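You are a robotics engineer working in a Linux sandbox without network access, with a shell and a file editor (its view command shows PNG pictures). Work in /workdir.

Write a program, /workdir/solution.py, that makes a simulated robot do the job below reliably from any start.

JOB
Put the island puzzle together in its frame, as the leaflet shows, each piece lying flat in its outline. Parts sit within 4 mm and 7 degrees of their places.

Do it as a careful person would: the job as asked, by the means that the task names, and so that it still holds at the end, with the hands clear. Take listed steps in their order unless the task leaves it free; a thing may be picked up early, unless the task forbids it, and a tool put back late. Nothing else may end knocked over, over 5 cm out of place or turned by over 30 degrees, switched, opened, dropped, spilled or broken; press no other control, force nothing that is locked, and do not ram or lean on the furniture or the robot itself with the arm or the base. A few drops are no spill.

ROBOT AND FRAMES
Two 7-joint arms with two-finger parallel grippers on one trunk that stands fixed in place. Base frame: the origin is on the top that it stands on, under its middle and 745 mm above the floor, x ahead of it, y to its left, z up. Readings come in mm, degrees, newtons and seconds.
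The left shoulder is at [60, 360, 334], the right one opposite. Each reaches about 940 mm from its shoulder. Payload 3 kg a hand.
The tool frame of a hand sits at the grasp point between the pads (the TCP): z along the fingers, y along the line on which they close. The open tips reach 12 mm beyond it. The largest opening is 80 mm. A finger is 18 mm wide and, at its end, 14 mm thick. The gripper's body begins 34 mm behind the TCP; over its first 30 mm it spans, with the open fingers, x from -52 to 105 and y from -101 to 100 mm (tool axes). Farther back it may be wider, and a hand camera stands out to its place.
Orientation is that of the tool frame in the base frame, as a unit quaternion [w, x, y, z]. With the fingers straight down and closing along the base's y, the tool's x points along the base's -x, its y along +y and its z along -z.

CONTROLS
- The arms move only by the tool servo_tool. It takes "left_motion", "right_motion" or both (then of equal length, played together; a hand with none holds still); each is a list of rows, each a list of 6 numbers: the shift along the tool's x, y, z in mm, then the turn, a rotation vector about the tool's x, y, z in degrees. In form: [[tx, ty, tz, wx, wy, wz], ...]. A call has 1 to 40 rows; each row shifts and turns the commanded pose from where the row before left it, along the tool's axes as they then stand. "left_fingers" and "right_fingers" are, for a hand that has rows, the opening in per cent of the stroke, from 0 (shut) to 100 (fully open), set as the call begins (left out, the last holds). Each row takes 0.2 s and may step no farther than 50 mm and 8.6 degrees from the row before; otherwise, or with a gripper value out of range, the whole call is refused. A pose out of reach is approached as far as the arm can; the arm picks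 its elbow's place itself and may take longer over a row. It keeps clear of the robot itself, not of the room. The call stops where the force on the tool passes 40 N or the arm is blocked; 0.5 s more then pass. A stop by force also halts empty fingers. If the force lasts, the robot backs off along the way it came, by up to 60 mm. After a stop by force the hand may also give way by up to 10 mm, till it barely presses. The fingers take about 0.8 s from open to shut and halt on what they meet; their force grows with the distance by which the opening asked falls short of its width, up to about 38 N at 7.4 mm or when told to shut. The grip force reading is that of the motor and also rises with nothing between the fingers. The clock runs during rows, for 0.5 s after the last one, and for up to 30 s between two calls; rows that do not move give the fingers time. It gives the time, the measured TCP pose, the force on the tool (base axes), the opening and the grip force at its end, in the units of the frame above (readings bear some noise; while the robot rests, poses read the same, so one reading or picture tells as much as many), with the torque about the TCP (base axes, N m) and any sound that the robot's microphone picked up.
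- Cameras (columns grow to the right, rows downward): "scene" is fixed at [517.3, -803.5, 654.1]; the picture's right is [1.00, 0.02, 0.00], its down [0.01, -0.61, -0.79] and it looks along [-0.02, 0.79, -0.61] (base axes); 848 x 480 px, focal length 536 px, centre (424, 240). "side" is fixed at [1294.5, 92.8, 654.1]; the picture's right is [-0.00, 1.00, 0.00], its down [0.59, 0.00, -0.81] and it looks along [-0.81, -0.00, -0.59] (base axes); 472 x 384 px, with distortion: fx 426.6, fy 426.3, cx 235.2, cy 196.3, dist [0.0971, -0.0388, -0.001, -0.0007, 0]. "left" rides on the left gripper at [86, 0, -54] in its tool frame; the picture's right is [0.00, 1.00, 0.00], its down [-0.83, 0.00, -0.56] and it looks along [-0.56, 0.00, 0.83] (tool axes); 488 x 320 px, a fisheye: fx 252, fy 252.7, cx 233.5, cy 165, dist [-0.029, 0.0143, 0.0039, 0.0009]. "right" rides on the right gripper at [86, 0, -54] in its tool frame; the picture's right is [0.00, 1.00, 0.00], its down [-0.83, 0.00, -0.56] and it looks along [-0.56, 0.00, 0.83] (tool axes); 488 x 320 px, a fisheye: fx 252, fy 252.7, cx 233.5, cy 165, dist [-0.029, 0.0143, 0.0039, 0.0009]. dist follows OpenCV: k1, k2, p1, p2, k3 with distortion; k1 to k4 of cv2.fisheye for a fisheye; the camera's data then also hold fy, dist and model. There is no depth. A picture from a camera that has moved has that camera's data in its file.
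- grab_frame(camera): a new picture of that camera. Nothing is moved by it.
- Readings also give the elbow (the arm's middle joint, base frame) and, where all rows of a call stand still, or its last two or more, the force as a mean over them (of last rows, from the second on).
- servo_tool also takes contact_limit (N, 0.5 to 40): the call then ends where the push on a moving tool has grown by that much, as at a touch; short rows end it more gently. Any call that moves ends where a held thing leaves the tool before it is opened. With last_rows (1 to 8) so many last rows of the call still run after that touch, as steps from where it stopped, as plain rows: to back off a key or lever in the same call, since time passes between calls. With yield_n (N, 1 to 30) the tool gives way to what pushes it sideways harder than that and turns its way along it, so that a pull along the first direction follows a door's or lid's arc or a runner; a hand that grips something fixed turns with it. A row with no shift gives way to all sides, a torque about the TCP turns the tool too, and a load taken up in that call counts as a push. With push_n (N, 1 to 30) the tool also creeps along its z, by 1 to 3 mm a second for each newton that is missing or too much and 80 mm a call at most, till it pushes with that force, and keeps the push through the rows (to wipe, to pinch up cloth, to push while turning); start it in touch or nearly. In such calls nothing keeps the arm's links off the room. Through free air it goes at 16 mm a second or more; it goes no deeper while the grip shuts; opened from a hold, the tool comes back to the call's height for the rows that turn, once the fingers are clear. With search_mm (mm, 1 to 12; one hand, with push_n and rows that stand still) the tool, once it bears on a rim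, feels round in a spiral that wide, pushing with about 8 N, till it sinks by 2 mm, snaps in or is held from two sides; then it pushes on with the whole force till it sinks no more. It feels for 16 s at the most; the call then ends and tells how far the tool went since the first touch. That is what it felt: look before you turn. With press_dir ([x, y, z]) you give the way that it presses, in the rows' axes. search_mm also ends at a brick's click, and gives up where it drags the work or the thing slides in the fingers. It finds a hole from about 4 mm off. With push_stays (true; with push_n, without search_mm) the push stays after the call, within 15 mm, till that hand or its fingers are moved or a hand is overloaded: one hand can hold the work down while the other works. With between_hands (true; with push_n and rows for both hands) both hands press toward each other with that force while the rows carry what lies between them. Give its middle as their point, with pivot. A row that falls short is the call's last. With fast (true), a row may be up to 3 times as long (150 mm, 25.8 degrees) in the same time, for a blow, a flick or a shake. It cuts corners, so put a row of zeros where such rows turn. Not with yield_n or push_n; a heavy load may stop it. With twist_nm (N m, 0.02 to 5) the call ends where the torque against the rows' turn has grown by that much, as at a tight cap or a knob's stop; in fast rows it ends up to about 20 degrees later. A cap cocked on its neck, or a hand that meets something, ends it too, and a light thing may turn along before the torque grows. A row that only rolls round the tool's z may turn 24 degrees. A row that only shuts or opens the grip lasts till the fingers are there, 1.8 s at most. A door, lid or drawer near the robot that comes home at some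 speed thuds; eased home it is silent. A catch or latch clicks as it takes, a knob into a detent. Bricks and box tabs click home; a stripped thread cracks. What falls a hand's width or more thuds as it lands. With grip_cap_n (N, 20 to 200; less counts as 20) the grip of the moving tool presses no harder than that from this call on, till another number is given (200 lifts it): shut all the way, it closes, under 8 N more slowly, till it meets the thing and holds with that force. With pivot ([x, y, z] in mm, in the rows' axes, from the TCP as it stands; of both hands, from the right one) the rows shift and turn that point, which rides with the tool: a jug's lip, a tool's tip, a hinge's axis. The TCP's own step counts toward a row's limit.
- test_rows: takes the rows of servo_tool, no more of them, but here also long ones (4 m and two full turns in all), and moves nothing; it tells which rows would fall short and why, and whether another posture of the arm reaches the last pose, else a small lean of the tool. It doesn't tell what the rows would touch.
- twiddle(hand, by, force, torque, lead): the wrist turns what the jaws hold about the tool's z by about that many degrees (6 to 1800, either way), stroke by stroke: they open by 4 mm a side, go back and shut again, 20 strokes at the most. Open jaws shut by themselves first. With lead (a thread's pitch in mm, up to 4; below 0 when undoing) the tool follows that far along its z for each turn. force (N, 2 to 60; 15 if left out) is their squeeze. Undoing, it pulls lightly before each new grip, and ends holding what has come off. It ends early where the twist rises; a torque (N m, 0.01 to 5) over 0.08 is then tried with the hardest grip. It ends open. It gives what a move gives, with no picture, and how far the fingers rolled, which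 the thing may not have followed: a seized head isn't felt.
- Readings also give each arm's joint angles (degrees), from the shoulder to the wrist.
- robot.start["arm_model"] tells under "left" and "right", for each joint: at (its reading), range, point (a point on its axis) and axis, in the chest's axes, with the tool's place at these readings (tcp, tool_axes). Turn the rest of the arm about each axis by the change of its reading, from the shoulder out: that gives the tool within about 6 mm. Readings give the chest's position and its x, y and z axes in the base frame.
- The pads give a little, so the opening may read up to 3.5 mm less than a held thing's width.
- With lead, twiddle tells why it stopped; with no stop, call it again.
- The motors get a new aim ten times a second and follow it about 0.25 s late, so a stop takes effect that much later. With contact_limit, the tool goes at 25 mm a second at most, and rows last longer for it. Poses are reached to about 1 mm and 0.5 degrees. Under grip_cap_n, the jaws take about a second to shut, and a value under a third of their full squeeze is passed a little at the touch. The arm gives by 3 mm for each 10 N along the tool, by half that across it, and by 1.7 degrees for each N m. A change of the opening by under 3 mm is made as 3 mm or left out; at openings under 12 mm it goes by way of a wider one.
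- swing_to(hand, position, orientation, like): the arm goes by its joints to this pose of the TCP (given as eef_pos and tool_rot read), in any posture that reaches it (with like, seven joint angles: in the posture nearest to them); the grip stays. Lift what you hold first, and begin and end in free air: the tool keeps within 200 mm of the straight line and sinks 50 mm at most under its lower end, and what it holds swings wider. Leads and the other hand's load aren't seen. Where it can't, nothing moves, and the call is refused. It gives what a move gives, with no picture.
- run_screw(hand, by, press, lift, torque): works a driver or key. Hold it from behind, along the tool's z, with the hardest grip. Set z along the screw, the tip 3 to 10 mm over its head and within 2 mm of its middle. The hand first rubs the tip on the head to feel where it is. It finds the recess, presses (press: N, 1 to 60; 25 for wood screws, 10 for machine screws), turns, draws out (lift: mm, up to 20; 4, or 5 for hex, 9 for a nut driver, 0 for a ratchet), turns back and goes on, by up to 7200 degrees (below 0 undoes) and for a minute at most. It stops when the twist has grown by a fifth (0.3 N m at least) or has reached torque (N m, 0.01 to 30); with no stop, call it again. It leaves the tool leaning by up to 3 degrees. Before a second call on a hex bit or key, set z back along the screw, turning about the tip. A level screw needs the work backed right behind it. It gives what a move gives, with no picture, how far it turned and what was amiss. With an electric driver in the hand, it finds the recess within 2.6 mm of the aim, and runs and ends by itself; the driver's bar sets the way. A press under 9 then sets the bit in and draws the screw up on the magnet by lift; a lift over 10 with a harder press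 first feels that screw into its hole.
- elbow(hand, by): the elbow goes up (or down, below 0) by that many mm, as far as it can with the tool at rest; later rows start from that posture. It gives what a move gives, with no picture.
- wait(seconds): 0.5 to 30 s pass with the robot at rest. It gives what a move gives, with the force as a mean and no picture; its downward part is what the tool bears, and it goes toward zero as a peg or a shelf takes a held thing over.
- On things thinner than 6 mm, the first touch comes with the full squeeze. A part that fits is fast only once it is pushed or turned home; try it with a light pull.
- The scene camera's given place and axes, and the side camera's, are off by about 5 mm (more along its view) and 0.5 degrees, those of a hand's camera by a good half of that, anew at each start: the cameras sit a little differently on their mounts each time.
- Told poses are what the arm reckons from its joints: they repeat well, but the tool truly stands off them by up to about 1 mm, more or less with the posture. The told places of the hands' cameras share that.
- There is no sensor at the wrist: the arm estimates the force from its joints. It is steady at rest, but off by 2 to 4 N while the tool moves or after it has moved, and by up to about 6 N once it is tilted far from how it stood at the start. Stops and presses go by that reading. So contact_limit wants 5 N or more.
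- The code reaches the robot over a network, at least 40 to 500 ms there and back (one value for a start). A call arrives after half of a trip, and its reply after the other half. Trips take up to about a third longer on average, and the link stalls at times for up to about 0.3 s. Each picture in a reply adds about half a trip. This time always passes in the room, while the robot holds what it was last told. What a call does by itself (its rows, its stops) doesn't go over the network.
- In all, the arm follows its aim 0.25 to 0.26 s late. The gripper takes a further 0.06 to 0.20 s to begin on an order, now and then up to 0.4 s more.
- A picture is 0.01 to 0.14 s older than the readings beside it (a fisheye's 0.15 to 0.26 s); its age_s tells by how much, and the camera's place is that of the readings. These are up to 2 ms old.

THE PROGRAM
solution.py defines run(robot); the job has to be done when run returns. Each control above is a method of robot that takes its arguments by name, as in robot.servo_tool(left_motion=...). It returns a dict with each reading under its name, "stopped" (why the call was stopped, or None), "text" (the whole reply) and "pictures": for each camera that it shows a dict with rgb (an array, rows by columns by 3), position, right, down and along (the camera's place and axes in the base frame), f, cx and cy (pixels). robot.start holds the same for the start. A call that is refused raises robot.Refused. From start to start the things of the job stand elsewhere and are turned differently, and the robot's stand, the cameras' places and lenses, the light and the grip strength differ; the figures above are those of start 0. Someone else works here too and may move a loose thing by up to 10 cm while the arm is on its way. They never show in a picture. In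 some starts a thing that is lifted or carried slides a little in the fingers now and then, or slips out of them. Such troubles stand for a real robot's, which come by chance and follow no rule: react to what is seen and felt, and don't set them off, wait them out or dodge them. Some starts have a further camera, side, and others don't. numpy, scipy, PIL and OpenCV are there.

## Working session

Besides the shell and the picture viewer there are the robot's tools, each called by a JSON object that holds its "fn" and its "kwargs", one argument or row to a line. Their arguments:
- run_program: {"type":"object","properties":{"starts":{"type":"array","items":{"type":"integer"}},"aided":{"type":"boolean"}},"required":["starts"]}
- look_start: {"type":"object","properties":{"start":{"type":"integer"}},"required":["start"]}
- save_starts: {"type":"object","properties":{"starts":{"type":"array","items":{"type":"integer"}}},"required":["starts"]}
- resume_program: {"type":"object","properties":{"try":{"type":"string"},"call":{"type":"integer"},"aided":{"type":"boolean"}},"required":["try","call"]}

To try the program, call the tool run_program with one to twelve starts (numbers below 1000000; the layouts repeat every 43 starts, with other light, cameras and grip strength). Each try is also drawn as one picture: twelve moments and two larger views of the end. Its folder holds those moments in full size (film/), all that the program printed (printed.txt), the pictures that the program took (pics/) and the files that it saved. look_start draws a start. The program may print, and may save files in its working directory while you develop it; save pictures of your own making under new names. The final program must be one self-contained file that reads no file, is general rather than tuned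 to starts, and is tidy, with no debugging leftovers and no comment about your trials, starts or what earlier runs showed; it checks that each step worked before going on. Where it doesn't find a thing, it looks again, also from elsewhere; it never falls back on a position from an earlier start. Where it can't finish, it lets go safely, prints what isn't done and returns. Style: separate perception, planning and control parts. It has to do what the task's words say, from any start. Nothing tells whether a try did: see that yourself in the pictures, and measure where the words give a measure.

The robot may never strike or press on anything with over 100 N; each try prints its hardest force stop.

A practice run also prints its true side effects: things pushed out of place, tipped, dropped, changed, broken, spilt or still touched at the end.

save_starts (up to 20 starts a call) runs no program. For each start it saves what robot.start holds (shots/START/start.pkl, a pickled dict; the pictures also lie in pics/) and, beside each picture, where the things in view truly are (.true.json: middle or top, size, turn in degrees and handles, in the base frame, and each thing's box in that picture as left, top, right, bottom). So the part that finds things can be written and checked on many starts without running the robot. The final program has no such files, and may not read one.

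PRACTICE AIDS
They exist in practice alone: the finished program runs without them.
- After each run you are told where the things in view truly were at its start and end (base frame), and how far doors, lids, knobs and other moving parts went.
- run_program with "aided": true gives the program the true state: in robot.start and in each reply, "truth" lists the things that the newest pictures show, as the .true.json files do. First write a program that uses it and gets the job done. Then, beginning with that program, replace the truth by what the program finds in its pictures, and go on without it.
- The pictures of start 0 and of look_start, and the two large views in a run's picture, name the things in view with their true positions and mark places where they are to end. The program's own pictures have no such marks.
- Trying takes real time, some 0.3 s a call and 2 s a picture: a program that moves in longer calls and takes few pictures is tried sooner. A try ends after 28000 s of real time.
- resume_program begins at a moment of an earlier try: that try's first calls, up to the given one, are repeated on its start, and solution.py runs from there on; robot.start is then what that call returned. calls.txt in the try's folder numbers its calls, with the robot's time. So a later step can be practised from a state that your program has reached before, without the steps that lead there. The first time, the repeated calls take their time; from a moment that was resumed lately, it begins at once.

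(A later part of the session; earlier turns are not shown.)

View /workdir/v/m0.png

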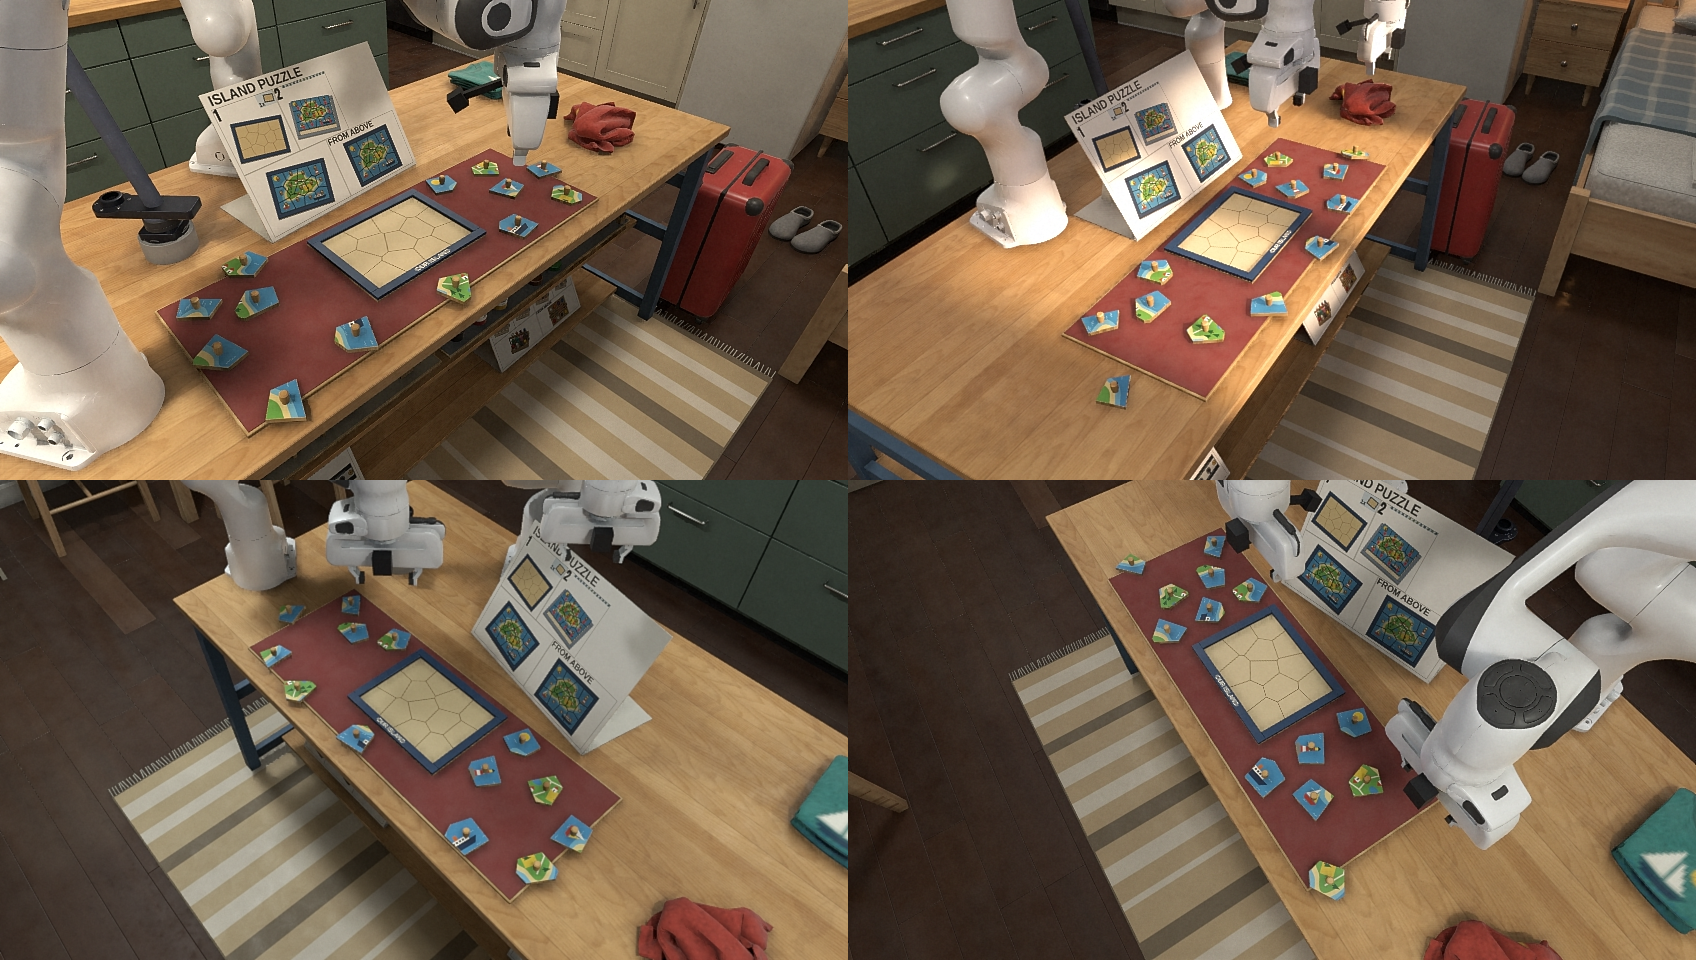

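```bash
cd /workdir; cat > dev/common.py <<'E'
import pickle,json,numpy as np,cv2,glob
def load(s):
    d=pickle.load(open(f'/workdir/shots/{s}/start.pkl','rb'))
    th={}
    for f in glob.glob(f'/workdir/shots/{s}/pics/*.true.json'):
        for t in json.load(open(f))['things']: th[(t['name'],tuple(t['centre']))]=t
    return d,list(th.values())
E
cat > dev/s2.py <<'E'
from common import *
for s in range(33):
    d,th=load(s)
    P=[t for t in th if t['name']=='puzzle piece']
    F=[t for t in th if t['name']=='puzzle frame'][0]
    print(s,sorted([tuple(int(x) for x in t['size'][:2]) for t in P]),set((t['tilt'],*t['foot_top_z']) for t in P))
for s in range(33):
    d,th=load(s)
    P=[t for t in th if t['name']=='puzzle piece']
    F=[t for t in th if t['name']=='puzzle frame'][0]
    a=np.radians(F['yaw']);R=np.array([[np.cos(a),-np.sin(a)],[np.sin(a),np.cos(a)]])
    print(s,sorted([tuple(int(x) for x in (np.array(t['centre'][:2])-F['centre'][:2])@R) for t in P]))
E
cd dev; python3 s2.py; cd ..; python3 -c "
import cv2
a=cv2.imread('shots/0/pics/000_scene.png')[30:320,180:520];cv2.imwrite('v/a.png',cv2.resize(a,None,fx=4,fy=4,interpolation=cv2.INTER_CUBIC))"
```

```text
0 [(44, 70), (56, 76), (61, 61), (61, 70), (64, 66), (66, 71), (66, 74), (67, 58), (68, 59), (69, 52), (69, 61), (71, 70), (71, 72)] {(0, 9.0, 37.0)}
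1 [(44, 70), (56, 76), (61, 61), (61, 70), (64, 66), (66, 71), (66, 74), (67, 58), (68, 59), (69, 52), (69, 61), (71, 70), (71, 72)] {(0, 0.0, 28.0), (0, 9.0, 37.0), (15, -5.0, 46.0)}
2 [(44, 70), (56, 76), (61, 61), (61, 70), (64, 66), (66, 71), (66, 74), (67, 58), (68, 59), (69, 52), (69, 61), (71, 70), (71, 72)] {(0, 9.0, 37.0), (8, -1.0, 38.0)}
3 [(44, 70), (56, 76), (61, 61), (61, 70), (64, 66), (66, 71), (66, 74), (67, 58), (68, 59), (69, 52), (69, 61), (71, 70), (71, 72)] {(13, -2.0, 46.0), (0, 9.0, 37.0)}
4 [(56, 76), (61, 61), (61, 70), (64, 66), (66, 71), (66, 74), (67, 58), (68, 59), (69, 52), (69, 61), (71, 70), (71, 72)] {(0, 9.0, 37.0), (14, -2.0, 43.0)}
5 [(44, 70), (56, 76), (61, 61), (61, 70), (64, 66), (66, 71), (66, 74), (67, 58), (68, 59), (69, 52), (69, 61), (71, 70), (71, 72)] {(0, 9.0, 37.0), (16, -4.0, 45.0), (13, -2.0, 44.0)}
6 [(44, 70), (56, 76), (61, 61), (61, 70), (64, 66), (66, 71), (66, 74), (67, 58), (68, 59), (69, 52), (69, 61), (71, 70), (71, 72)] {(0, 9.0, 37.0), (10, 0.0, 40.0)}
7 [(44, 70), (56, 76), (61, 61), (61, 70), (64, 66), (66, 71), (66, 74), (67, 58), (68, 59), (69, 52), (69, 61), (71, 70), (71, 72)] {(14, -3.0, 46.0), (10, 0.0, 38.0), (0, 9.0, 37.0)}
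8 [(44, 70), (56, 76), (61, 61), (61, 70), (64, 66), (66, 71), (66, 74), (67, 58), (68, 59), (69, 52), (69, 61), (71, 70), (71, 72)] {(0, 0.0, 28.0), (12, -1.0, 42.0), (0, 9.0, 37.0)}
9 [(44, 70), (56, 76), (61, 61), (61, 70), (64, 66), (66, 71), (66, 74), (67, 58), (68, 59), (69, 52), (69, 61), (71, 70), (71, 72)] {(12, -1.0, 41.0), (0, 9.0, 37.0), (0, 0.0, 28.0)}
10 [(44, 70), (56, 76), (61, 61), (61, 70), (64, 66), (66, 71), (66, 74), (67, 58), (68, 59), (69, 52), (69, 61), (71, 70), (71, 72)] {(0, 0.0, 28.0), (0, 9.0, 37.0)}
11 [(44, 70), (56, 76), (61, 61), (61, 70), (64, 66), (66, 71), (66, 74), (67, 58), (68, 59), (69, 52), (69, 61), (71, 70), (71, 72)] {(0, 9.0, 37.0)}
12 [(44, 70), (56, 76), (61, 61), (61, 70), (64, 66), (66, 71), (66, 74), (67, 58), (68, 59), (69, 52), (69, 61), (71, 70), (71, 72)] {(0, 0.0, 28.0), (0, 9.0, 37.0)}
13 [(44, 70), (56, 76), (61, 61), (61, 70), (64, 66), (66, 71), (66, 74), (67, 58), (68, 59), (69, 52), (69, 61), (71, 70), (71, 72)] {(0, 9.0, 37.0)}
14 [(44, 70), (56, 76), (61, 61), (61, 70), (64, 66), (66, 71), (66, 74), (67, 58), (68, 59), (69, 52), (69, 61), (71, 70), (71, 72)] {(0, 9.0, 37.0)}
15 [(44, 70), (56, 76), (61, 61), (61, 70), (64, 66), (66, 71), (66, 74), (67, 58), (68, 59), (69, 52), (69, 61), (71, 70), (71, 72)] {(0, 0.0, 28.0), (0, 9.0, 37.0), (12, 0.0, 43.0)}
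16 [(44, 70), (56, 76), (61, 61), (61, 70), (64, 66), (66, 71), (66, 74), (67, 58), (68, 59), (69, 52), (69, 61), (71, 70), (71, 72)] {(0, 9.0, 37.0)}
17 [(44, 70), (56, 76), (61, 61), (61, 70), (64, 66), (66, 71), (66, 74), (67, 58), (68, 59), (69, 52), (69, 61), (71, 70), (71, 72)] {(0, 0.0, 28.0), (0, 9.0, 37.0)}
18 [(44, 70), (56, 76), (61, 61), (61, 70), (64, 66), (66, 71), (66, 74), (67, 58), (68, 59), (69, 52), (69, 61), (71, 70), (71, 72)] {(0, 0.0, 28.0), (0, 9.0, 37.0)}
19 [(44, 70), (56, 76), (61, 61), (61, 70), (64, 66), (66, 71), (66, 74), (67, 58), (68, 59), (69, 52), (69, 61), (71, 70), (71, 72)] {(0, 9.0, 37.0), (8, -2.0, 36.0)}
20 [(44, 70), (56, 76), (61, 61), (61, 70), (64, 66), (66, 71), (66, 74), (67, 58), (68, 59), (69, 52), (69, 61), (71, 70), (71, 72)] {(0, 0.0, 28.0), (0, 9.0, 37.0), (14, -4.0, 45.0)}
21 [(44, 70), (56, 76), (61, 61), (61, 70), (64, 66), (66, 71), (66, 74), (67, 58), (68, 59), (69, 52), (69, 61), (71, 70), (71, 72)] {(11, 0.0, 39.0), (0, 9.0, 37.0)}
22 [(44, 70), (56, 76), (61, 61), (61, 70), (64, 66), (66, 71), (66, 74), (67, 58), (68, 59), (69, 52), (69, 61), (71, 70), (71, 72)] {(10, -1.0, 41.0), (0, 9.0, 37.0), (9, 0.0, 40.0)}
23 [(44, 70), (56, 76), (61, 61), (61, 70), (64, 66), (66, 71), (66, 74), (67, 58), (68, 59), (69, 52), (69, 61), (71, 70), (71, 72)] {(0, 0.0, 28.0), (0, 9.0, 37.0), (13, -2.0, 43.0)}
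24 [(44, 70), (56, 76), (61, 61), (61, 70), (64, 66), (66, 71), (66, 74), (67, 58), (68, 59), (69, 52), (69, 61), (71, 70), (71, 72)] {(0, 9.0, 37.0), (10, 0.0, 40.0)}
25 [(44, 70), (56, 76), (61, 61), (61, 70), (64, 66), (66, 71), (66, 74), (67, 58), (68, 59), (69, 52), (69, 61), (71, 70), (71, 72)] {(15, -3.0, 45.0), (0, 9.0, 37.0), (0, 0.0, 28.0)}
26 [(44, 70), (56, 76), (61, 61), (61, 70), (64, 66), (66, 71), (66, 74), (67, 58), (68, 59), (69, 52), (69, 61), (71, 70), (71, 72)] {(14, -2.0, 44.0), (0, 9.0, 37.0), (12, -1.0, 40.0)}
27 [(44, 70), (56, 76), (61, 61), (61, 70), (64, 66), (66, 71), (66, 74), (67, 58), (68, 59), (69, 52), (69, 61), (71, 70), (71, 72)] {(0, 0.0, 28.0), (0, 9.0, 37.0)}
28 [(44, 70), (56, 76), (61, 61), (61, 70), (64, 66), (66, 71), (66, 74), (67, 58), (68, 59), (69, 52), (69, 61), (71, 70), (71, 72)] {(12, 0.0, 43.0), (12, -3.0, 44.0), (0, 9.0, 37.0), (9, -3.0, 40.0)}
29 [(44, 70), (56, 76), (61, 61), (61, 70), (64, 66), (66, 71), (66, 74), (67, 58), (68, 59), (69, 52), (69, 61), (71, 70), (71, 72)] {(0, 9.0, 37.0), (14, 0.0, 39.0)}
30 [(44, 70), (56, 76), (61, 61), (61, 70), (64, 66), (66, 71), (66, 74), (67, 58), (68, 59), (69, 52), (69, 61), (71, 70), (71, 72)] {(0, 0.0, 28.0), (0, 9.0, 37.0)}
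31 [(44, 70), (56, 76), (61, 61), (61, 70), (64, 66), (66, 71), (66, 74), (67, 58), (68, 59), (69, 52), (69, 61), (71, 70), (71, 72)] {(17, 0.0, 45.0), (0, 9.0, 37.0), (10, 0.0, 41.0), (0, 0.0, 28.0)}
32 [(44, 70), (56, 76), (61, 61), (61, 70), (64, 66), (66, 71), (66, 74), (67, 58), (68, 59), (69, 52), (69, 61), (71, 70), (71, 72)] {(0, 9.0, 37.0), (11, -2.0, 39.0)}
0 [(-392, -36), (-369, 81), (-364, -178), (-290, 30), (-258, 130), (-217, -144), (-15, -178), (201, -132), (205, 80), (297, -31), (324, 58), (368, -132), (427, -29)]
1 [(-484, -36), (-371, 81), (-293, -103), (-291, 29), (-203, 80), (-175, -166), (30, -174), (199, -153), (200, -25), (205, 81), (309, 72), (325, -76), (434, -87)]
2 [(-456, -47), (-370, 82), (-356, -155), (-291, 29), (-229, -172), (-202, 81), (-38, -156), (200, -26), (205, 80), (279, -154), (308, 33), (411, -104), (415, -4)]
3 [(-427, -111), (-371, 81), (-291, 29), (-286, -80), (-203, 80), (-201, -21), (-200, -137), (200, -25), (201, -131), (205, 81), (292, -74), (322, 25), (430, -140)]
4 [(-421, -168), (-291, 29), (-286, -79), (-202, 81), (-200, -21), (-169, -185), (200, -26), (221, 113), (292, -75), (327, 31), (405, -147), (434, -19)]
5 [(-435, -141), (-371, 81), (-291, 29), (-275, -171), (-203, 80), (-201, -21), (-43, -166), (200, -25), (201, -131), (205, 81), (325, -68), (336, 56), (433, -96)]
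6 [(-410, -45), (-358, 153), (-343, -145), (-291, 29), (-267, 131), (-202, -166), (-200, -21), (200, -131), (200, -26), (205, 80), (286, 28), (383, 0), (396, -125)]
7 [(-389, -92), (-374, 156), (-291, 29), (-286, -80), (-203, 80), (-201, -21), (-192, -192), (205, 81), (284, -143), (295, -36), (382, 67), (391, -33), (424, -152)]
8 [(-462, -16), (-417, -168), (-370, 82), (-291, 29), (-202, 81), (-200, -21), (90, -179), (200, -131), (200, -26), (205, 80), (319, -110), (355, 98), (436, -70)]
9 [(-470, 53), (-397, -110), (-353, 76), (-266, 147), (-236, 23), (-200, -137), (72, -166), (201, -131), (203, 69), (309, 19), (330, 117), (368, -131), (416, -14)]
10 [(-365, 228), (-351, -101), (-345, 15), (-232, -166), (-202, 81), (-200, -21), (-50, -171), (200, -131), (205, 80), (292, -75), (303, 51), (388, -88), (417, 1)]
11 [(-406, -17), (-391, -166), (-370, 80), (-291, 29), (-203, 80), (-200, -21), (-179, -184), (200, -25), (201, -131), (286, 29), (292, -74), (394, 47), (400, -57)]
12 [(-476, -158), (-374, 65), (-332, -154), (-291, 29), (-268, 128), (-224, -150), (-200, -21), (199, -26), (201, -132), (204, 79), (291, -76), (309, -157), (384, 42)]
13 [(-397, -21), (-373, 134), (-313, -168), (-291, 29), (-202, 81), (-199, -137), (-38, -167), (200, -131), (205, 80), (292, -75), (304, 43), (386, -53), (412, 28)]
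14 [(-420, -179), (-371, 81), (-337, -78), (-291, 29), (-236, -89), (-203, 80), (-48, -167), (200, -25), (201, -131), (205, 81), (286, 29), (373, -78), (409, 19)]
15 [(-477, -75), (-376, 130), (-335, 26), (-200, -137), (-195, 60), (-187, -33), (-76, -186), (200, -25), (202, 102), (226, -139), (329, 27), (380, -141), (433, -29)]
16 [(-420, -19), (-371, 81), (-325, -78), (-292, 30), (-212, -118), (-212, 132), (-200, -21), (200, -131), (200, -26), (204, 81), (291, -74), (377, 60), (388, -50)]
17 [(-486, -62), (-370, 80), (-362, -181), (-291, 29), (-236, -139), (-203, 80), (-200, -21), (200, -25), (201, -131), (205, 81), (286, 29), (368, -131), (401, -4)]
18 [(-489, 44), (-371, 81), (-300, -57), (-291, 29), (-266, -139), (-203, 80), (-151, -175), (201, -131), (205, 81), (286, 29), (292, -74), (409, 34), (416, -81)]
19 [(-457, -64), (-427, -154), (-379, 125), (-291, 29), (-286, -79), (-202, 81), (-176, -169), (200, -131), (200, -26), (205, 80), (292, -75), (346, 111), (414, -55)]
20 [(-478, -19), (-355, 128), (-348, -68), (-291, 29), (-217, 129), (-205, -93), (-69, -179), (200, -25), (201, -131), (227, 87), (325, -15), (350, 104), (434, -40)]
21 [(-408, -92), (-375, 153), (-291, 29), (-286, -80), (-268, 128), (-200, -137), (-79, -188), (200, -25), (205, 81), (238, -134), (286, 29), (395, -121), (405, -28)]
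22 [(-444, -19), (-407, -129), (-371, 81), (-291, 29), (-203, 80), (-201, -21), (-112, -179), (200, -25), (217, -149), (232, 95), (322, -138), (400, -7), (440, -142)]
23 [(-484, -172), (-466, -52), (-379, 119), (-291, 29), (-289, 144), (-187, -164), (-71, -177), (200, -25), (201, -131), (214, 99), (292, -74), (318, 68), (413, -33)]
24 [(-441, -44), (-410, -142), (-379, 119), (-291, 29), (-277, -159), (-258, 130), (0, -166), (200, -131), (200, -26), (289, 96), (308, -151), (410, -12), (413, -127)]
25 [(-486, 108), (-433, -136), (-370, 80), (-291, 29), (-263, -130), (-192, 133), (-44, -166), (200, -25), (201, -131), (205, 81), (317, 76), (337, -157), (357, -32)]
26 [(-444, -185), (-371, 81), (-292, 30), (-286, -79), (-203, 80), (-200, -21), (-88, -173), (199, -26), (200, -131), (204, 79), (290, -75), (307, 96), (434, -106)]
27 [(-491, -130), (-371, 81), (-356, -79), (-292, 30), (-202, 81), (-86, -176), (23, -154), (200, -131), (219, 96), (296, -23), (340, 90), (363, -154), (391, -19)]
28 [(-452, 18), (-433, -90), (-360, 131), (-322, -134), (-291, 29), (-203, 80), (-99, -188), (201, -131), (205, 81), (286, 29), (312, -97), (414, -1), (437, -105)]
29 [(-448, -184), (-427, -40), (-371, 81), (-291, 29), (-217, -185), (-203, 80), (-56, -178), (200, -25), (201, -131), (220, 100), (292, -74), (368, -131), (403, -18)]
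30 [(-481, -71), (-393, -157), (-381, 117), (-291, 29), (-281, -168), (-220, 132), (-14, -188), (200, -131), (200, -26), (205, 80), (299, 85), (389, -120), (404, -8)]
31 [(-477, -7), (-374, 59), (-291, 29), (-260, -105), (-193, 15), (-171, -185), (90, -174), (201, -131), (205, 81), (318, -158), (323, 39), (428, -27), (441, -113)]
32 [(-449, -125), (-369, 81), (-330, -160), (-291, 29), (-199, -137), (-190, 31), (-81, -167), (200, -26), (222, 90), (241, -134), (296, -3), (332, 103), (406, -140)]
```

View /workdir/v/a.png

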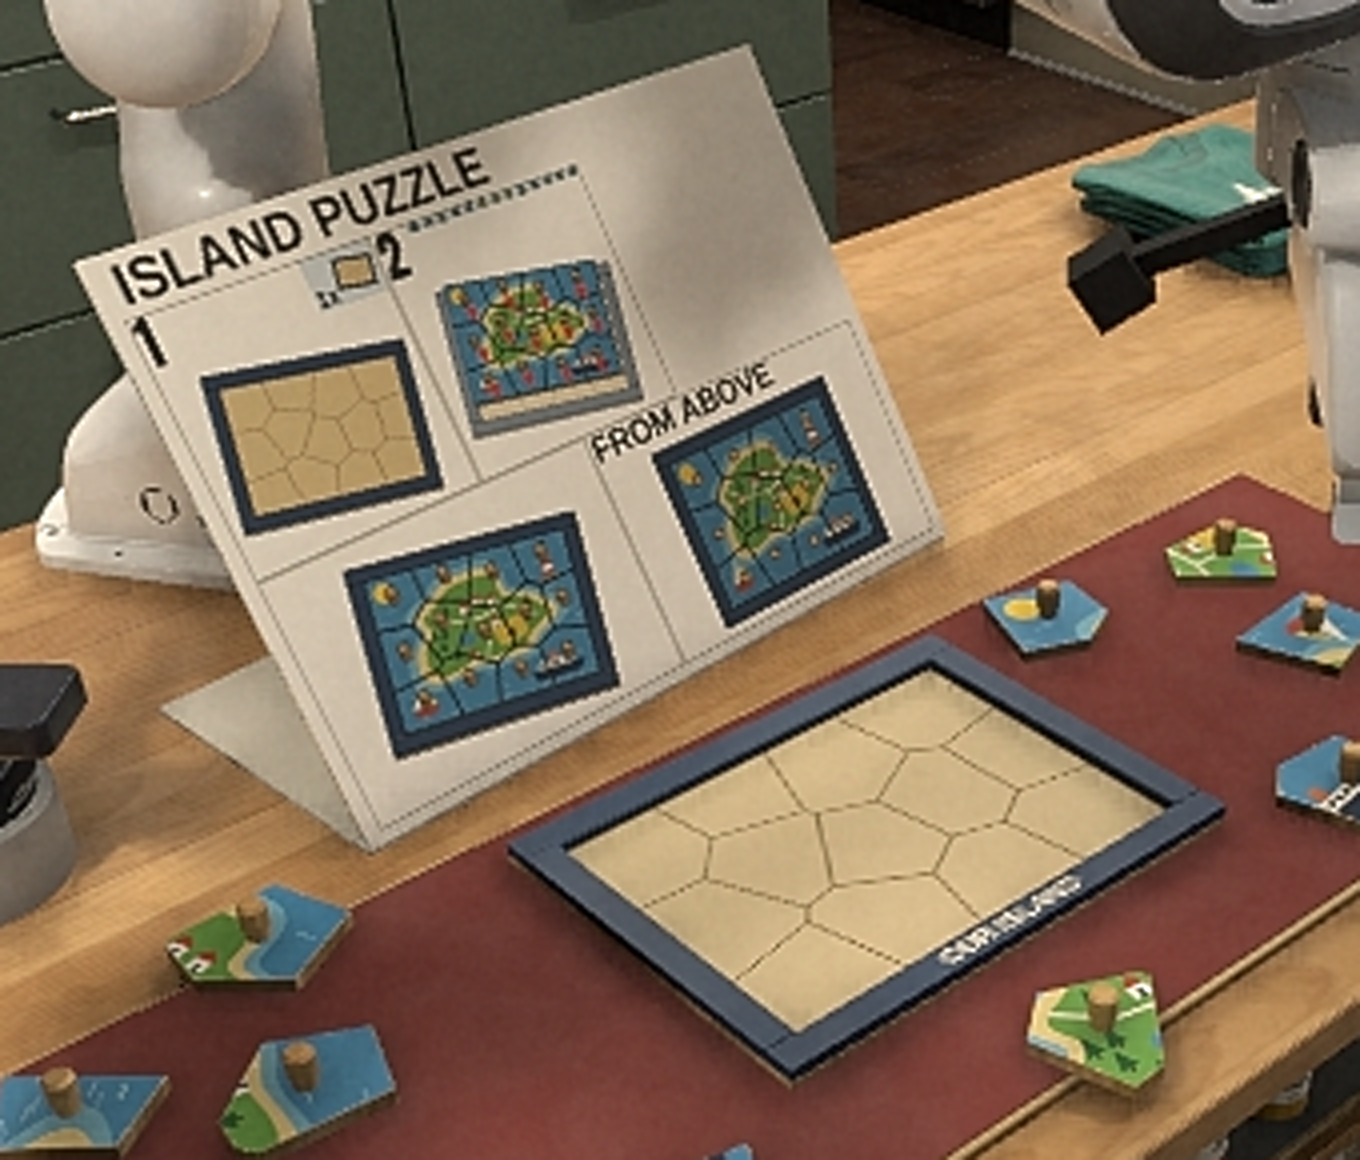

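View /workdir/v/m24.png

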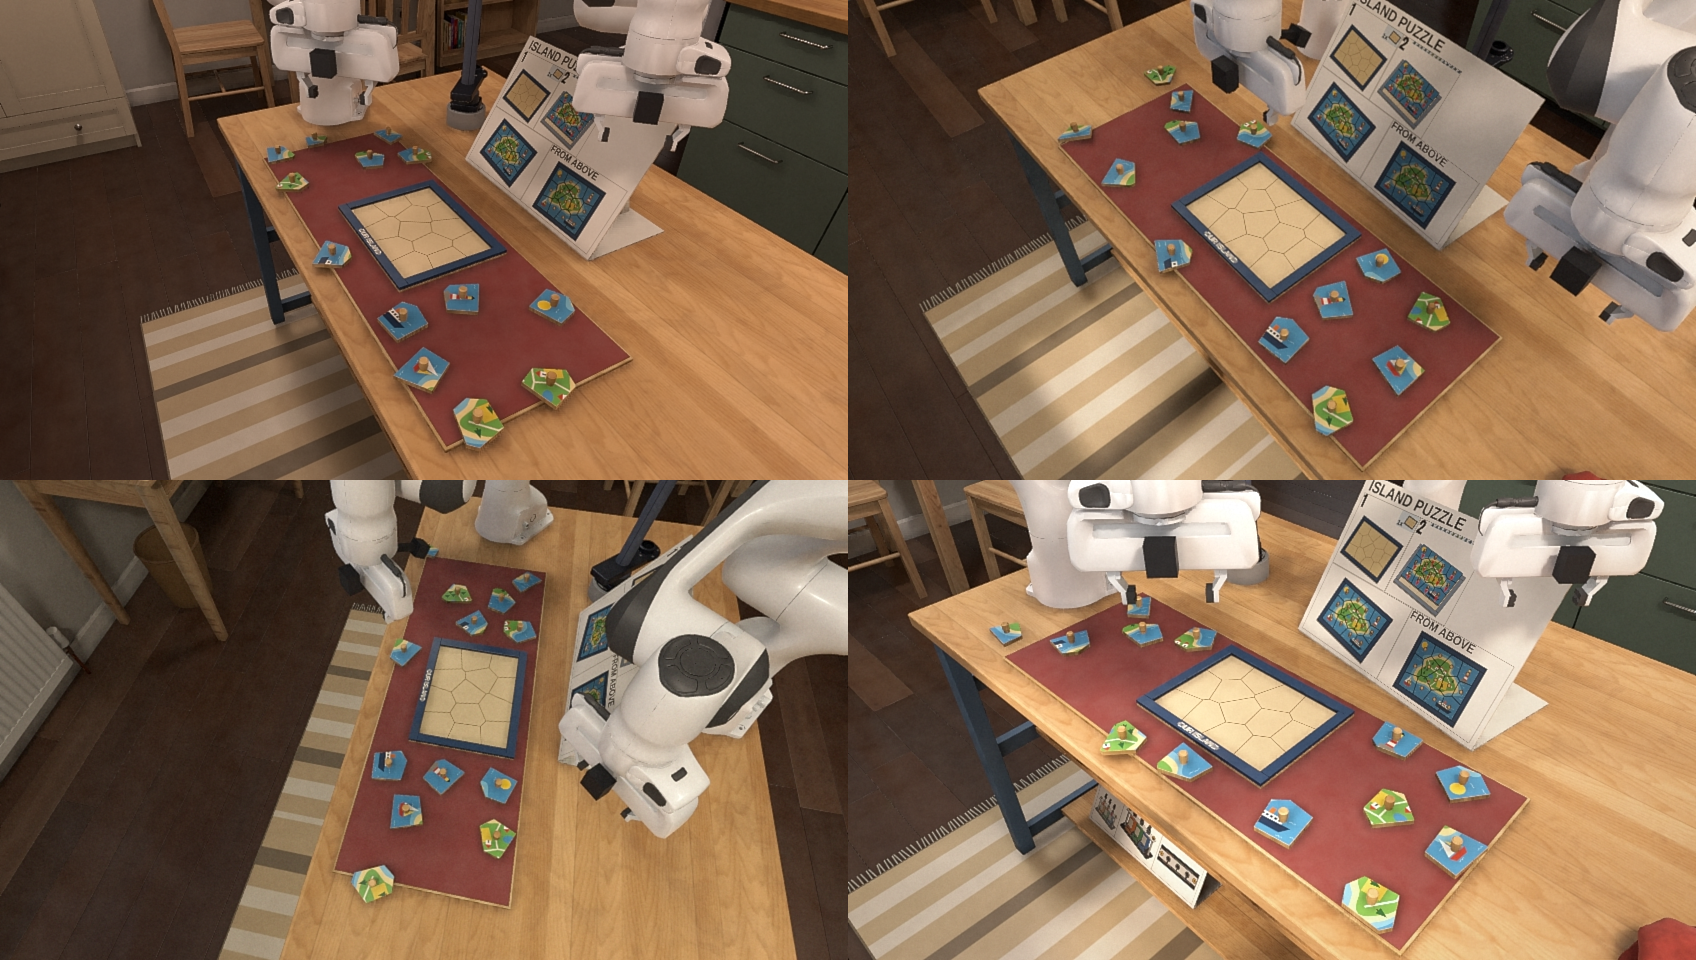

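View /workdir/v/m28.png

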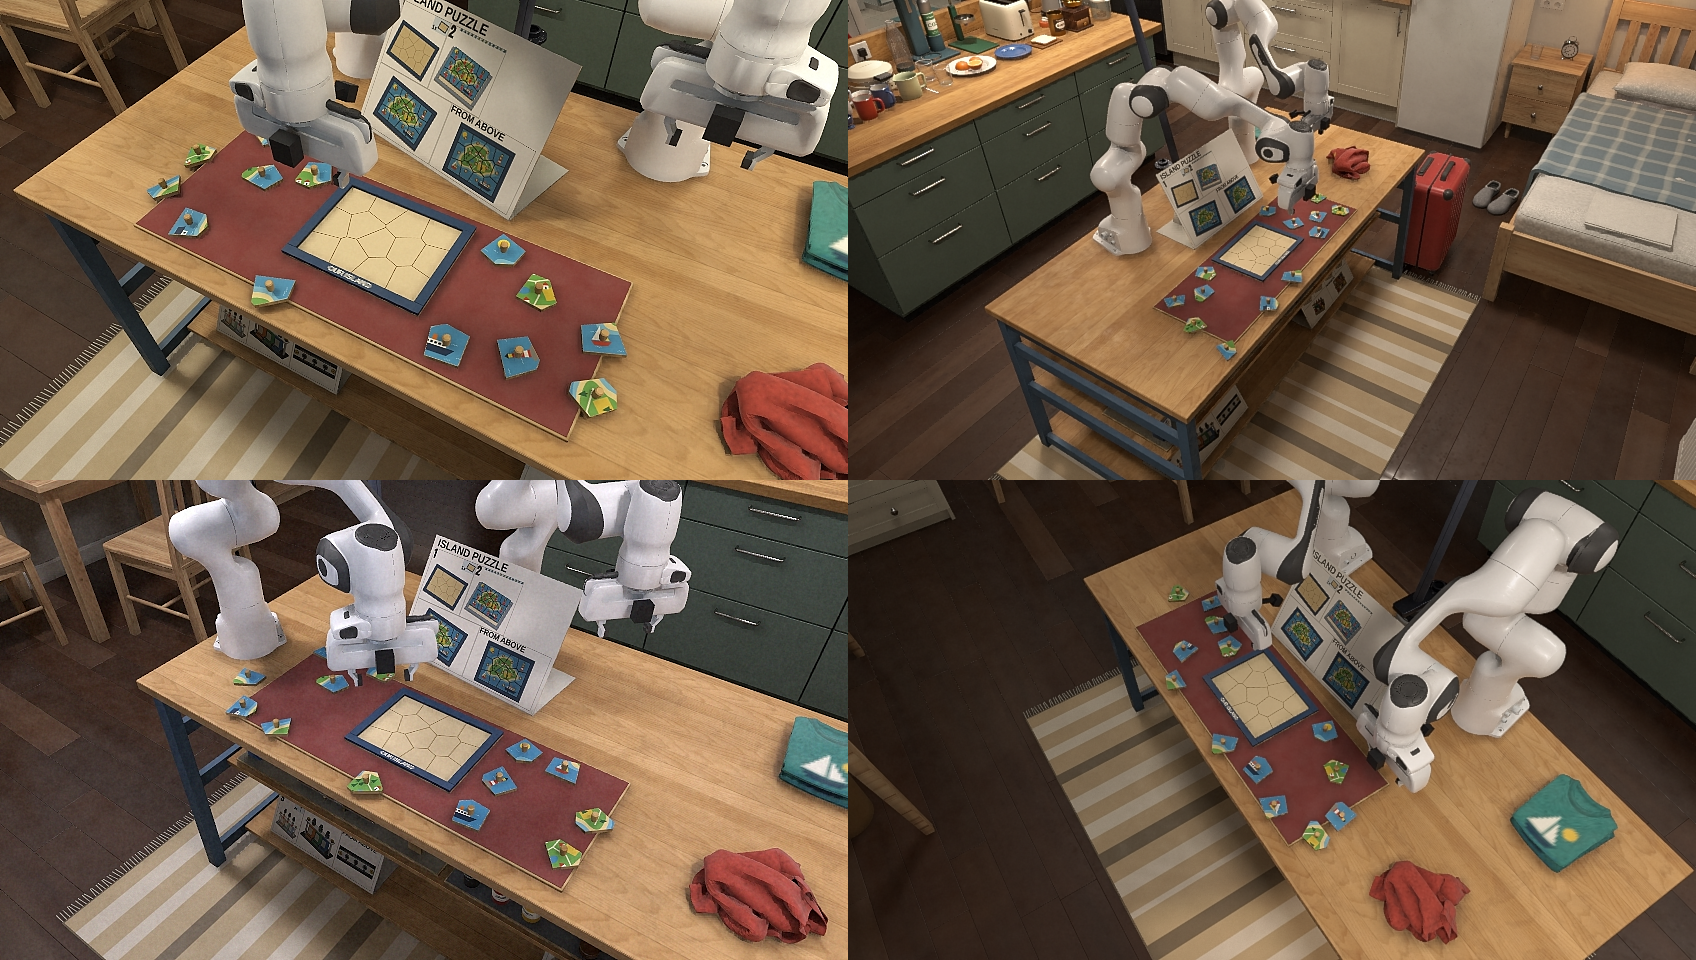

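```bash
cd /workdir/dev; cat > s3.py <<'E'
from common import *
for s in range(33):
    d,th=load(s)
    P=[t for t in th if t['name']=='puzzle piece']
    F=[t for t in th if t['name']=='puzzle frame'][0]
    L=[t for t in th if 'leaflet' in t['name']]
    a=np.radians(F['yaw']);R=np.array([[np.cos(a),-np.sin(a)],[np.sin(a),np.cos(a)]])
    hard=[]
    for t in P:
        c=np.array(t['centre'][:2]); dl=np.linalg.norm(c-[60,360]); dr=np.linalg.norm(c-[60,-360])
        if not(300<dr<760 or 300<dl<560): hard.append((int(c[0]),int(c[1]),'L',int(dl),'R',int(dr)))
    print(s,[(((np.array(t['centre'][:2])-F['centre'][:2])@R).round().tolist(),t['yaw']-F['yaw']) for t in L],[h for h in hard if h[5]<400 or h[3]>740])
E
python3 s3.py
```

```text
0 [([21.0, 283.0], 5.0)] [(306, -356, 'L', 757, 'R', 246), (186, -275, 'L', 647, 'R', 151), (792, 195, 'L', 750, 'R', 918)]
1 [] []
2 [([115.0, 293.0], -12.0)] [(220, -257, 'L', 637, 'R', 190), (874, 316, 'L', 815, 'R', 1058), (806, 389, 'L', 746, 'R', 1057), (816, 187, 'L', 775, 'R', 933)]
3 [] []
4 [([-64.0, 317.0], -11.0)] [(330, -389, 'L', 796, 'R', 271), (830, 322, 'L', 770, 'R', 1028), (900, 210, 'L', 853, 'R', 1015)]
5 [] []
6 [([62.0, 291.0], -11.0)] [(251, -295, 'L', 682, 'R', 201), (878, 220, 'L', 829, 'R', 1002)]
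7 [] []
8 [([54.0, 297.0], -3.0)] [(333, -386, 'L', 794, 'R', 274), (194, -311, 'L', 684, 'R', 142), (868, 287, 'L', 811, 'R', 1035), (813, 176, 'L', 775, 'R', 924)]
9 [] []
10 [([-11.0, 333.0], -7.0)] [(332, -292, 'L', 706, 'R', 280), (803, 324, 'L', 743, 'R', 1009), (846, 240, 'L', 795, 'R', 988), (254, -205, 'L', 597, 'R', 248)]
11 [] []
12 [([76.0, 320.0], -9.0)] [(319, -385, 'L', 788, 'R', 260), (874, 171, 'L', 835, 'R', 971), (804, 216, 'L', 757, 'R', 940), (780, 113, 'L', 761, 'R', 861)]
13 [] [(243, -268, 'L', 654, 'R', 204), (820, 264, 'L', 766, 'R', 983)]
14 [] []
15 [([-24.0, 320.0], -17.0)] []
16 [([-62.0, 320.0], -4.0)] [(191, -247, 'L', 620, 'R', 173), (299, -222, 'L', 629, 'R', 275)]
17 [([13.0, 311.0], 7.0)] []
18 [] []
19 [([-40.0, 326.0], 6.0)] [(231, -341, 'L', 721, 'R', 172), (841, 282, 'L', 784, 'R', 1011), (316, -383, 'L', 785, 'R', 257)]
20 [([57.0, 293.0], -2.0)] []
21 [] []
22 [] []
23 [] []
24 [([5.0, 327.0], 0.0)] [(228, -316, 'L', 696, 'R', 173), (319, -363, 'L', 767, 'R', 259), (808, 309, 'L', 749, 'R', 1003), (892, 230, 'L', 842, 'R', 1019), (834, 139, 'L', 804, 'R', 920)]
25 [] []
26 [([-85.0, 305.0], -4.0)] [(291, -381, 'L', 776, 'R', 231), (856, 296, 'L', 798, 'R', 1031)]
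27 [([124.0, 302.0], -11.0)] [(219, -447, 'L', 822, 'R', 181), (840, 141, 'L', 810, 'R', 927), (154, -212, 'L', 579, 'R', 175), (246, -192, 'L', 582, 'R', 250), (278, -315, 'L', 709, 'R', 222)]
28 [] []
29 [] []
30 [([-44.0, 328.0], -6.0)] [(219, -363, 'L', 740, 'R', 159), (870, 218, 'L', 822, 'R', 995), (801, 308, 'L', 742, 'R', 997), (342, -362, 'L', 775, 'R', 282)]
31 [([15.0, 266.0], 4.0)] []
32 [([16.0, 274.0], -2.0)] [(209, -378, 'L', 752, 'R', 150), (318, -319, 'L', 726, 'R', 261), (825, 216, 'L', 778, 'R', 957)]
```

```bash
cd /workdir; cat > dev/exp_base.py <<'E'
import numpy as np, pickle, time
from scipy.spatial.transform import Rotation as Rot
def qR(q): return Rot.from_quat([q[1],q[2],q[3],q[0]]).as_matrix()
DOWN=np.diag([-1.,1,-1])
def ori(yaw,lean=0): return Rot.from_euler('z',yaw,degrees=True).as_matrix()@DOWN@Rot.from_euler('y',lean,degrees=True).as_matrix()
class X:
    def __init__(s,robot):
        s.r=robot; s.last=robot.start; s.log=[]
        s.cmd={h:(np.array(s.last[h+'_eef_pos']),qR(s.last[h+'_tool_rot'])) for h in('left','right')}
    def pose(s,h): return np.array(s.last[h+'_eef_pos']),qR(s.last[h+'_tool_rot'])
    def move(s,h,p,R,step=30,**kw):
        p0,R0=s.pose(h); p=np.array(p,float)
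        rv=Rot.from_matrix(R0.T@R).as_rotvec(degrees=True)
        n=int(max(np.linalg.norm(p-p0)/step,np.linalg.norm(rv)/7))+1
        rows=[];Rc=R0
        for i in range(n):
            rows.append(list(Rc.T@(p-p0)/n)+list(rv/n)); Rc=Rc@Rot.from_rotvec(rv/n,degrees=True).as_matrix()
        t=time.time()
        s.last=s.r.servo_tool(**{h+'_motion':[[float(x) for x in r] for r in rows]},**kw)
        p1,R1=s.pose(h)
        print(h,'move',n,p.round(1),'err',(p1-p).round(2),Rot.from_matrix(R.T@R1).as_rotvec(degrees=True).round(2),s.last['stopped'],list(s.last.get('pictures',{})),s.last['time_s'],s.last[h+'_joint angles'],s.last[h+'_ft_force'],s.last[h+'_opening'],round(time.time()-t,2))
    def shot(s,cam,tag):
        t=time.time()
        r=s.r.grab_frame(camera=cam)
        print('shot',len(s.log),tag,r.get('time_s'),r.get('right_eef_pos'),r.get('left_eef_pos'),round(time.time()-t,2))
        s.log.append((tag,cam,r))
        return r
    def save(s): pickle.dump(s.log,open('log.pkl','wb'))
E
cat dev/exp_base.py > solution.py; cat >> solution.py <<'E'
def run(robot):
    x=X(robot); h='right'
    th=robot.start['truth']
    print(type(th), th if not isinstance(th,list) else th[:2])
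    if isinstance(th,dict): th=th['things']
    x.move(h,[560,-20,150],ori(0,34))
    print(x.last['text'])
    r=x.shot(h,'frame_top'); print(r['text'], r.keys())
    r=x.shot(h,'frame_top2')
    x.move(h,[570,-20,90],ori(0,34)); x.shot(h,'frame_top_low')
    x.move(h,[540,-20,90],ori(0,0)); x.shot(h,'frame_v')
    x.move(h,[540,-20,50],ori(0,0)); x.shot(h,'frame_v50')
    x.move(h,[540,-20,50],ori(70,0)); x.shot(h,'frame_v50')
    x.move(h,[540,-20,50],ori(-50,0)); x.shot(h,'frame_v50')
    P=[t for t in th if t['name']=='puzzle piece']
    t=min(P,key=lambda t:np.linalg.norm(np.array(t['centre'][:2])-[561,-221]))
    print(t)
    c=np.array(t['centre'])
    x.move(h,[c[0],c[1],100],ori(0,0)); x.shot(h,'p100')
    x.move(h,[c[0],c[1],60],ori(0,0)); x.shot(h,'p60')
    x.move(h,[c[0],c[1],33],ori(0,0),step=10,right_fingers=50); x.shot(h,'p33')
    x.move(h,[c[0],c[1],33],ori(0,0),right_fingers=0); x.shot(h,'grip')
    print(x.last['text'])
    x.move(h,[c[0],c[1],80],ori(0,0)); x.shot(h,'lift'); x.shot('scene','lift');x.shot('side','lift')
    x.move(h,[540,-20,50],ori(0,0)); x.shot(h,'over')
    r=robot.test_rows(right_motion=[[-600,0,0,0,0,0]]); print(r)
    r=robot.test_rows(right_motion=[[0,0,0,0,0,170]]); print(r)
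    x.save()
E
```

```text
(no output)
```

{"fn": "run_program", "kwargs": {
  "starts": [3],
  "aided": true
}}

```text
start 3: the program ran to its end; ended at 25 s after 29 calls; force stops 0; side effects: ip is still touched; picture: runs/003_start3/film.png
truly, at the start (base frame, mm): puzzle piece middle [459.0, 185.0, 23.0], turned 70.0 degrees; puzzle piece middle [651.0, -447.0, 23.0], turned -49.0 degrees; puzzle piece middle [459.0, -223.0, 23.0], turned 114.0 degrees; puzzle piece middle [566.0, 180.0, 23.0], turned 56.0 degrees; puzzle piece middle [677.0, -220.0, 23.0], turned 36.0 degrees; puzzle piece middle [620.0, -306.0, 23.0], turned 133.0 degrees; puzzle piece middle [515.0, 302.0, 23.0], turned -83.0 degrees; puzzle piece middle [681.0, 410.0, 22.0], turned 28.0 degrees; puzzle piece middle [458.0, -391.0, 23.0], turned 138.0 degrees; puzzle piece middle [615.0, 272.0, 23.0], turned 97.0 degrees; puzzle piece middle [510.0, -311.0, 23.0], turned 162.0 degrees; puzzle piece middle [561.0, -221.0, 23.0], turned 46.0 degrees; puzzle piece middle [671.0, 181.0, 23.0], turned 98.0 degrees; puzzle frame middle [540.0, -20.0, 15.0], turned 90.0 degrees; red work board middle [565.0, -20.0, 5.0], turned 90.0 degrees; red t-shirt middle [540.0, 686.0, 28.0], its own corners (two of the hem, then the upper outer ends) [[603.0, 668.0, 2.0], [574.0, 755.0, 2.0], [544.0, 782.0, 1.0], [584.0, 604.0, 1.0]], the middle of its top edge [440.0, 707.0, 2.0], 20% lying open
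truly, at the end (base frame, mm): puzzle piece middle [459.0, 185.0, 23.0], turned 70.0 degrees; puzzle piece middle [651.0, -447.0, 23.0], turned -50.0 degrees; puzzle piece middle [459.0, -223.0, 23.0], turned 114.0 degrees; puzzle piece middle [566.0, 180.0, 23.0], turned 56.0 degrees; puzzle piece middle [677.0, -220.0, 23.0], turned 36.0 degrees; puzzle piece middle [620.0, -306.0, 23.0], turned 133.0 degrees; puzzle piece middle [515.0, 302.0, 23.0], turned -83.0 degrees; puzzle piece middle [681.0, 410.0, 22.0], turned 28.0 degrees; puzzle piece middle [458.0, -391.0, 23.0], turned 138.0 degrees; puzzle piece middle [615.0, 272.0, 23.0], turned 97.0 degrees; puzzle piece middle [510.0, -311.0, 23.0], turned 162.0 degrees; puzzle piece middle [541.0, -18.0, 39.0], turned 46.0 degrees; puzzle piece middle [671.0, 181.0, 23.0], turned 98.0 degrees; puzzle frame middle [540.0, -20.0, 15.0], turned 90.0 degrees; red work board middle [565.0, -20.0, 5.0], turned 90.0 degrees; island puzzle leaflet middle [228.0, -36.0, 133.0], turned 106.0 degrees
mm and 43.0 degrees; another posture of the arm reaches the last pose)', 'right hand would fall short': 'row 1 (row 1: joint 7 at its end (1 is at the shoulder); short by 0.0 mm and 43.0 degrees; another posture of the arm reaches the last pose)', 'truth': [{'name': 'puzzle piece', 'centre': [459.0, 185.0, 23.0], 'size': [61.0, 61.0, 28.0], 'yaw': 70.0, 'tilt': 0, 'foot_top_z': [9.0, 37.0]}, {'name': 'puzzle piece', 'centre': [651.0, -447.0, 23.0], 'size': [69.0, 52.0, 28.0], 'yaw': -50.0, 'tilt': 0, 'foot_top_z': [9.0, 37.0]}, {'name': 'puzzle piece', 'centre': [459.0, -223.0, 23.0], 'size': [71.0, 70.0, 28.0], 'yaw': 114.0, 'tilt': 0, 'foot_top_z': [9.0, 37.0]}, {'name': 'puzzle piece', 'centre': [566.0, 180.0, 23.0], 'size':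 [67.0, 58.0, 28.0], 'yaw': 56.0, 'tilt': 0, 'foot_top_z': [9.0, 37.0]}, {'name': 'puzzle piece', 'centre': [677.0, -220.0, 23.0], 'size': [61.0, 70.0, 28.0], 'yaw': 36.0, 'tilt': 0, 'foot_top_z': [9.0, 37.0]}, {'name': 'puzzle piece', 'centre': [620.0, -306.0, 23.0], 'size': [71.0, 72.0, 28.0], 'yaw': 133.0, 'tilt': 0, 'foot_top_z': [9.0, 37.0]}, {'name': 'puzzle piece', 'centre': [515.0, 302.0, 23.0], 'size': [66.0, 74.0, 28.0], 'yaw': -83.0, 'tilt': 0, 'foot_top_z': [9.0, 37.0]}, {'name': 'puzzle piece', 'centre': [681.0, 410.0, 22.0], 'size': [56.0, 76.0, 28.0], 'yaw': 28.0, 'tilt': 13, 'foot_top_z': [-2.0, 46.0]}, {'name': 'puzzle piece', 'centre': [458.0, -391.0, 23.0], 'size': [44.0, 70.0, 28.0], 'yaw': 138.0, 'tilt': 0, 'foot_top_z': [9.0, 37.0]}, {'name': 'puzzle piece', 'centre': [615.0, 272.0, 23.0], 'size': [68.0, 59.0, 28.0], 'yaw': 97.0, 'tilt': 0, 'foot_top_z': [9.0, 37.0]}, {'name': 'puzzle piece', 'centre': [510.0, -311.0, 23.0], 'size': [66.0, 71.0, 28.0], 'yaw': 162.0, 'tilt': 0, 'foot_top_z': [9.0, 37.0]}, {'name': 'puzzle piece', 'centre': [541.0, -18.0, 39.0], 'size': [69.0, 61.0, 28.0], 'yaw': 46.0, 'tilt': 0, 'foot_top_z': [26.0, 53.0]}, {'name': 'puzzle piece', 'centre': [671.0, 181.0, 23.0], 'size': [64.0, 66.0, 28.0], 'yaw': 98.0, 'tilt': 0, 'foot_top_z': [9.0, 37.0]}, {'name': 'puzzle frame', 'centre': [540.0, -20.0, 15.0], 'size': [276.0, 216.0, 12.0], 'yaw': 90.0, 'tilt': 0, 'foot_top_z': [9.0, 21.0]}, {'name': 'red work board', 'centre': [565.0, -20.0, 5.0], 'size': [850.0, 320.0, 9.0], 'yaw': 90.0, 'tilt': 0, 'foot_top_z': [0.0, 9.0]}, {'name': 'island puzzle leaflet', 'centre': [228.0, -36.0, 133.0], 'size': [420.0, 193.0, 265.0], 'yaw': 106.0, 'tilt': 0, 'foot_top_z': [0.0, 265.0]}], 'pictures': {}}
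```

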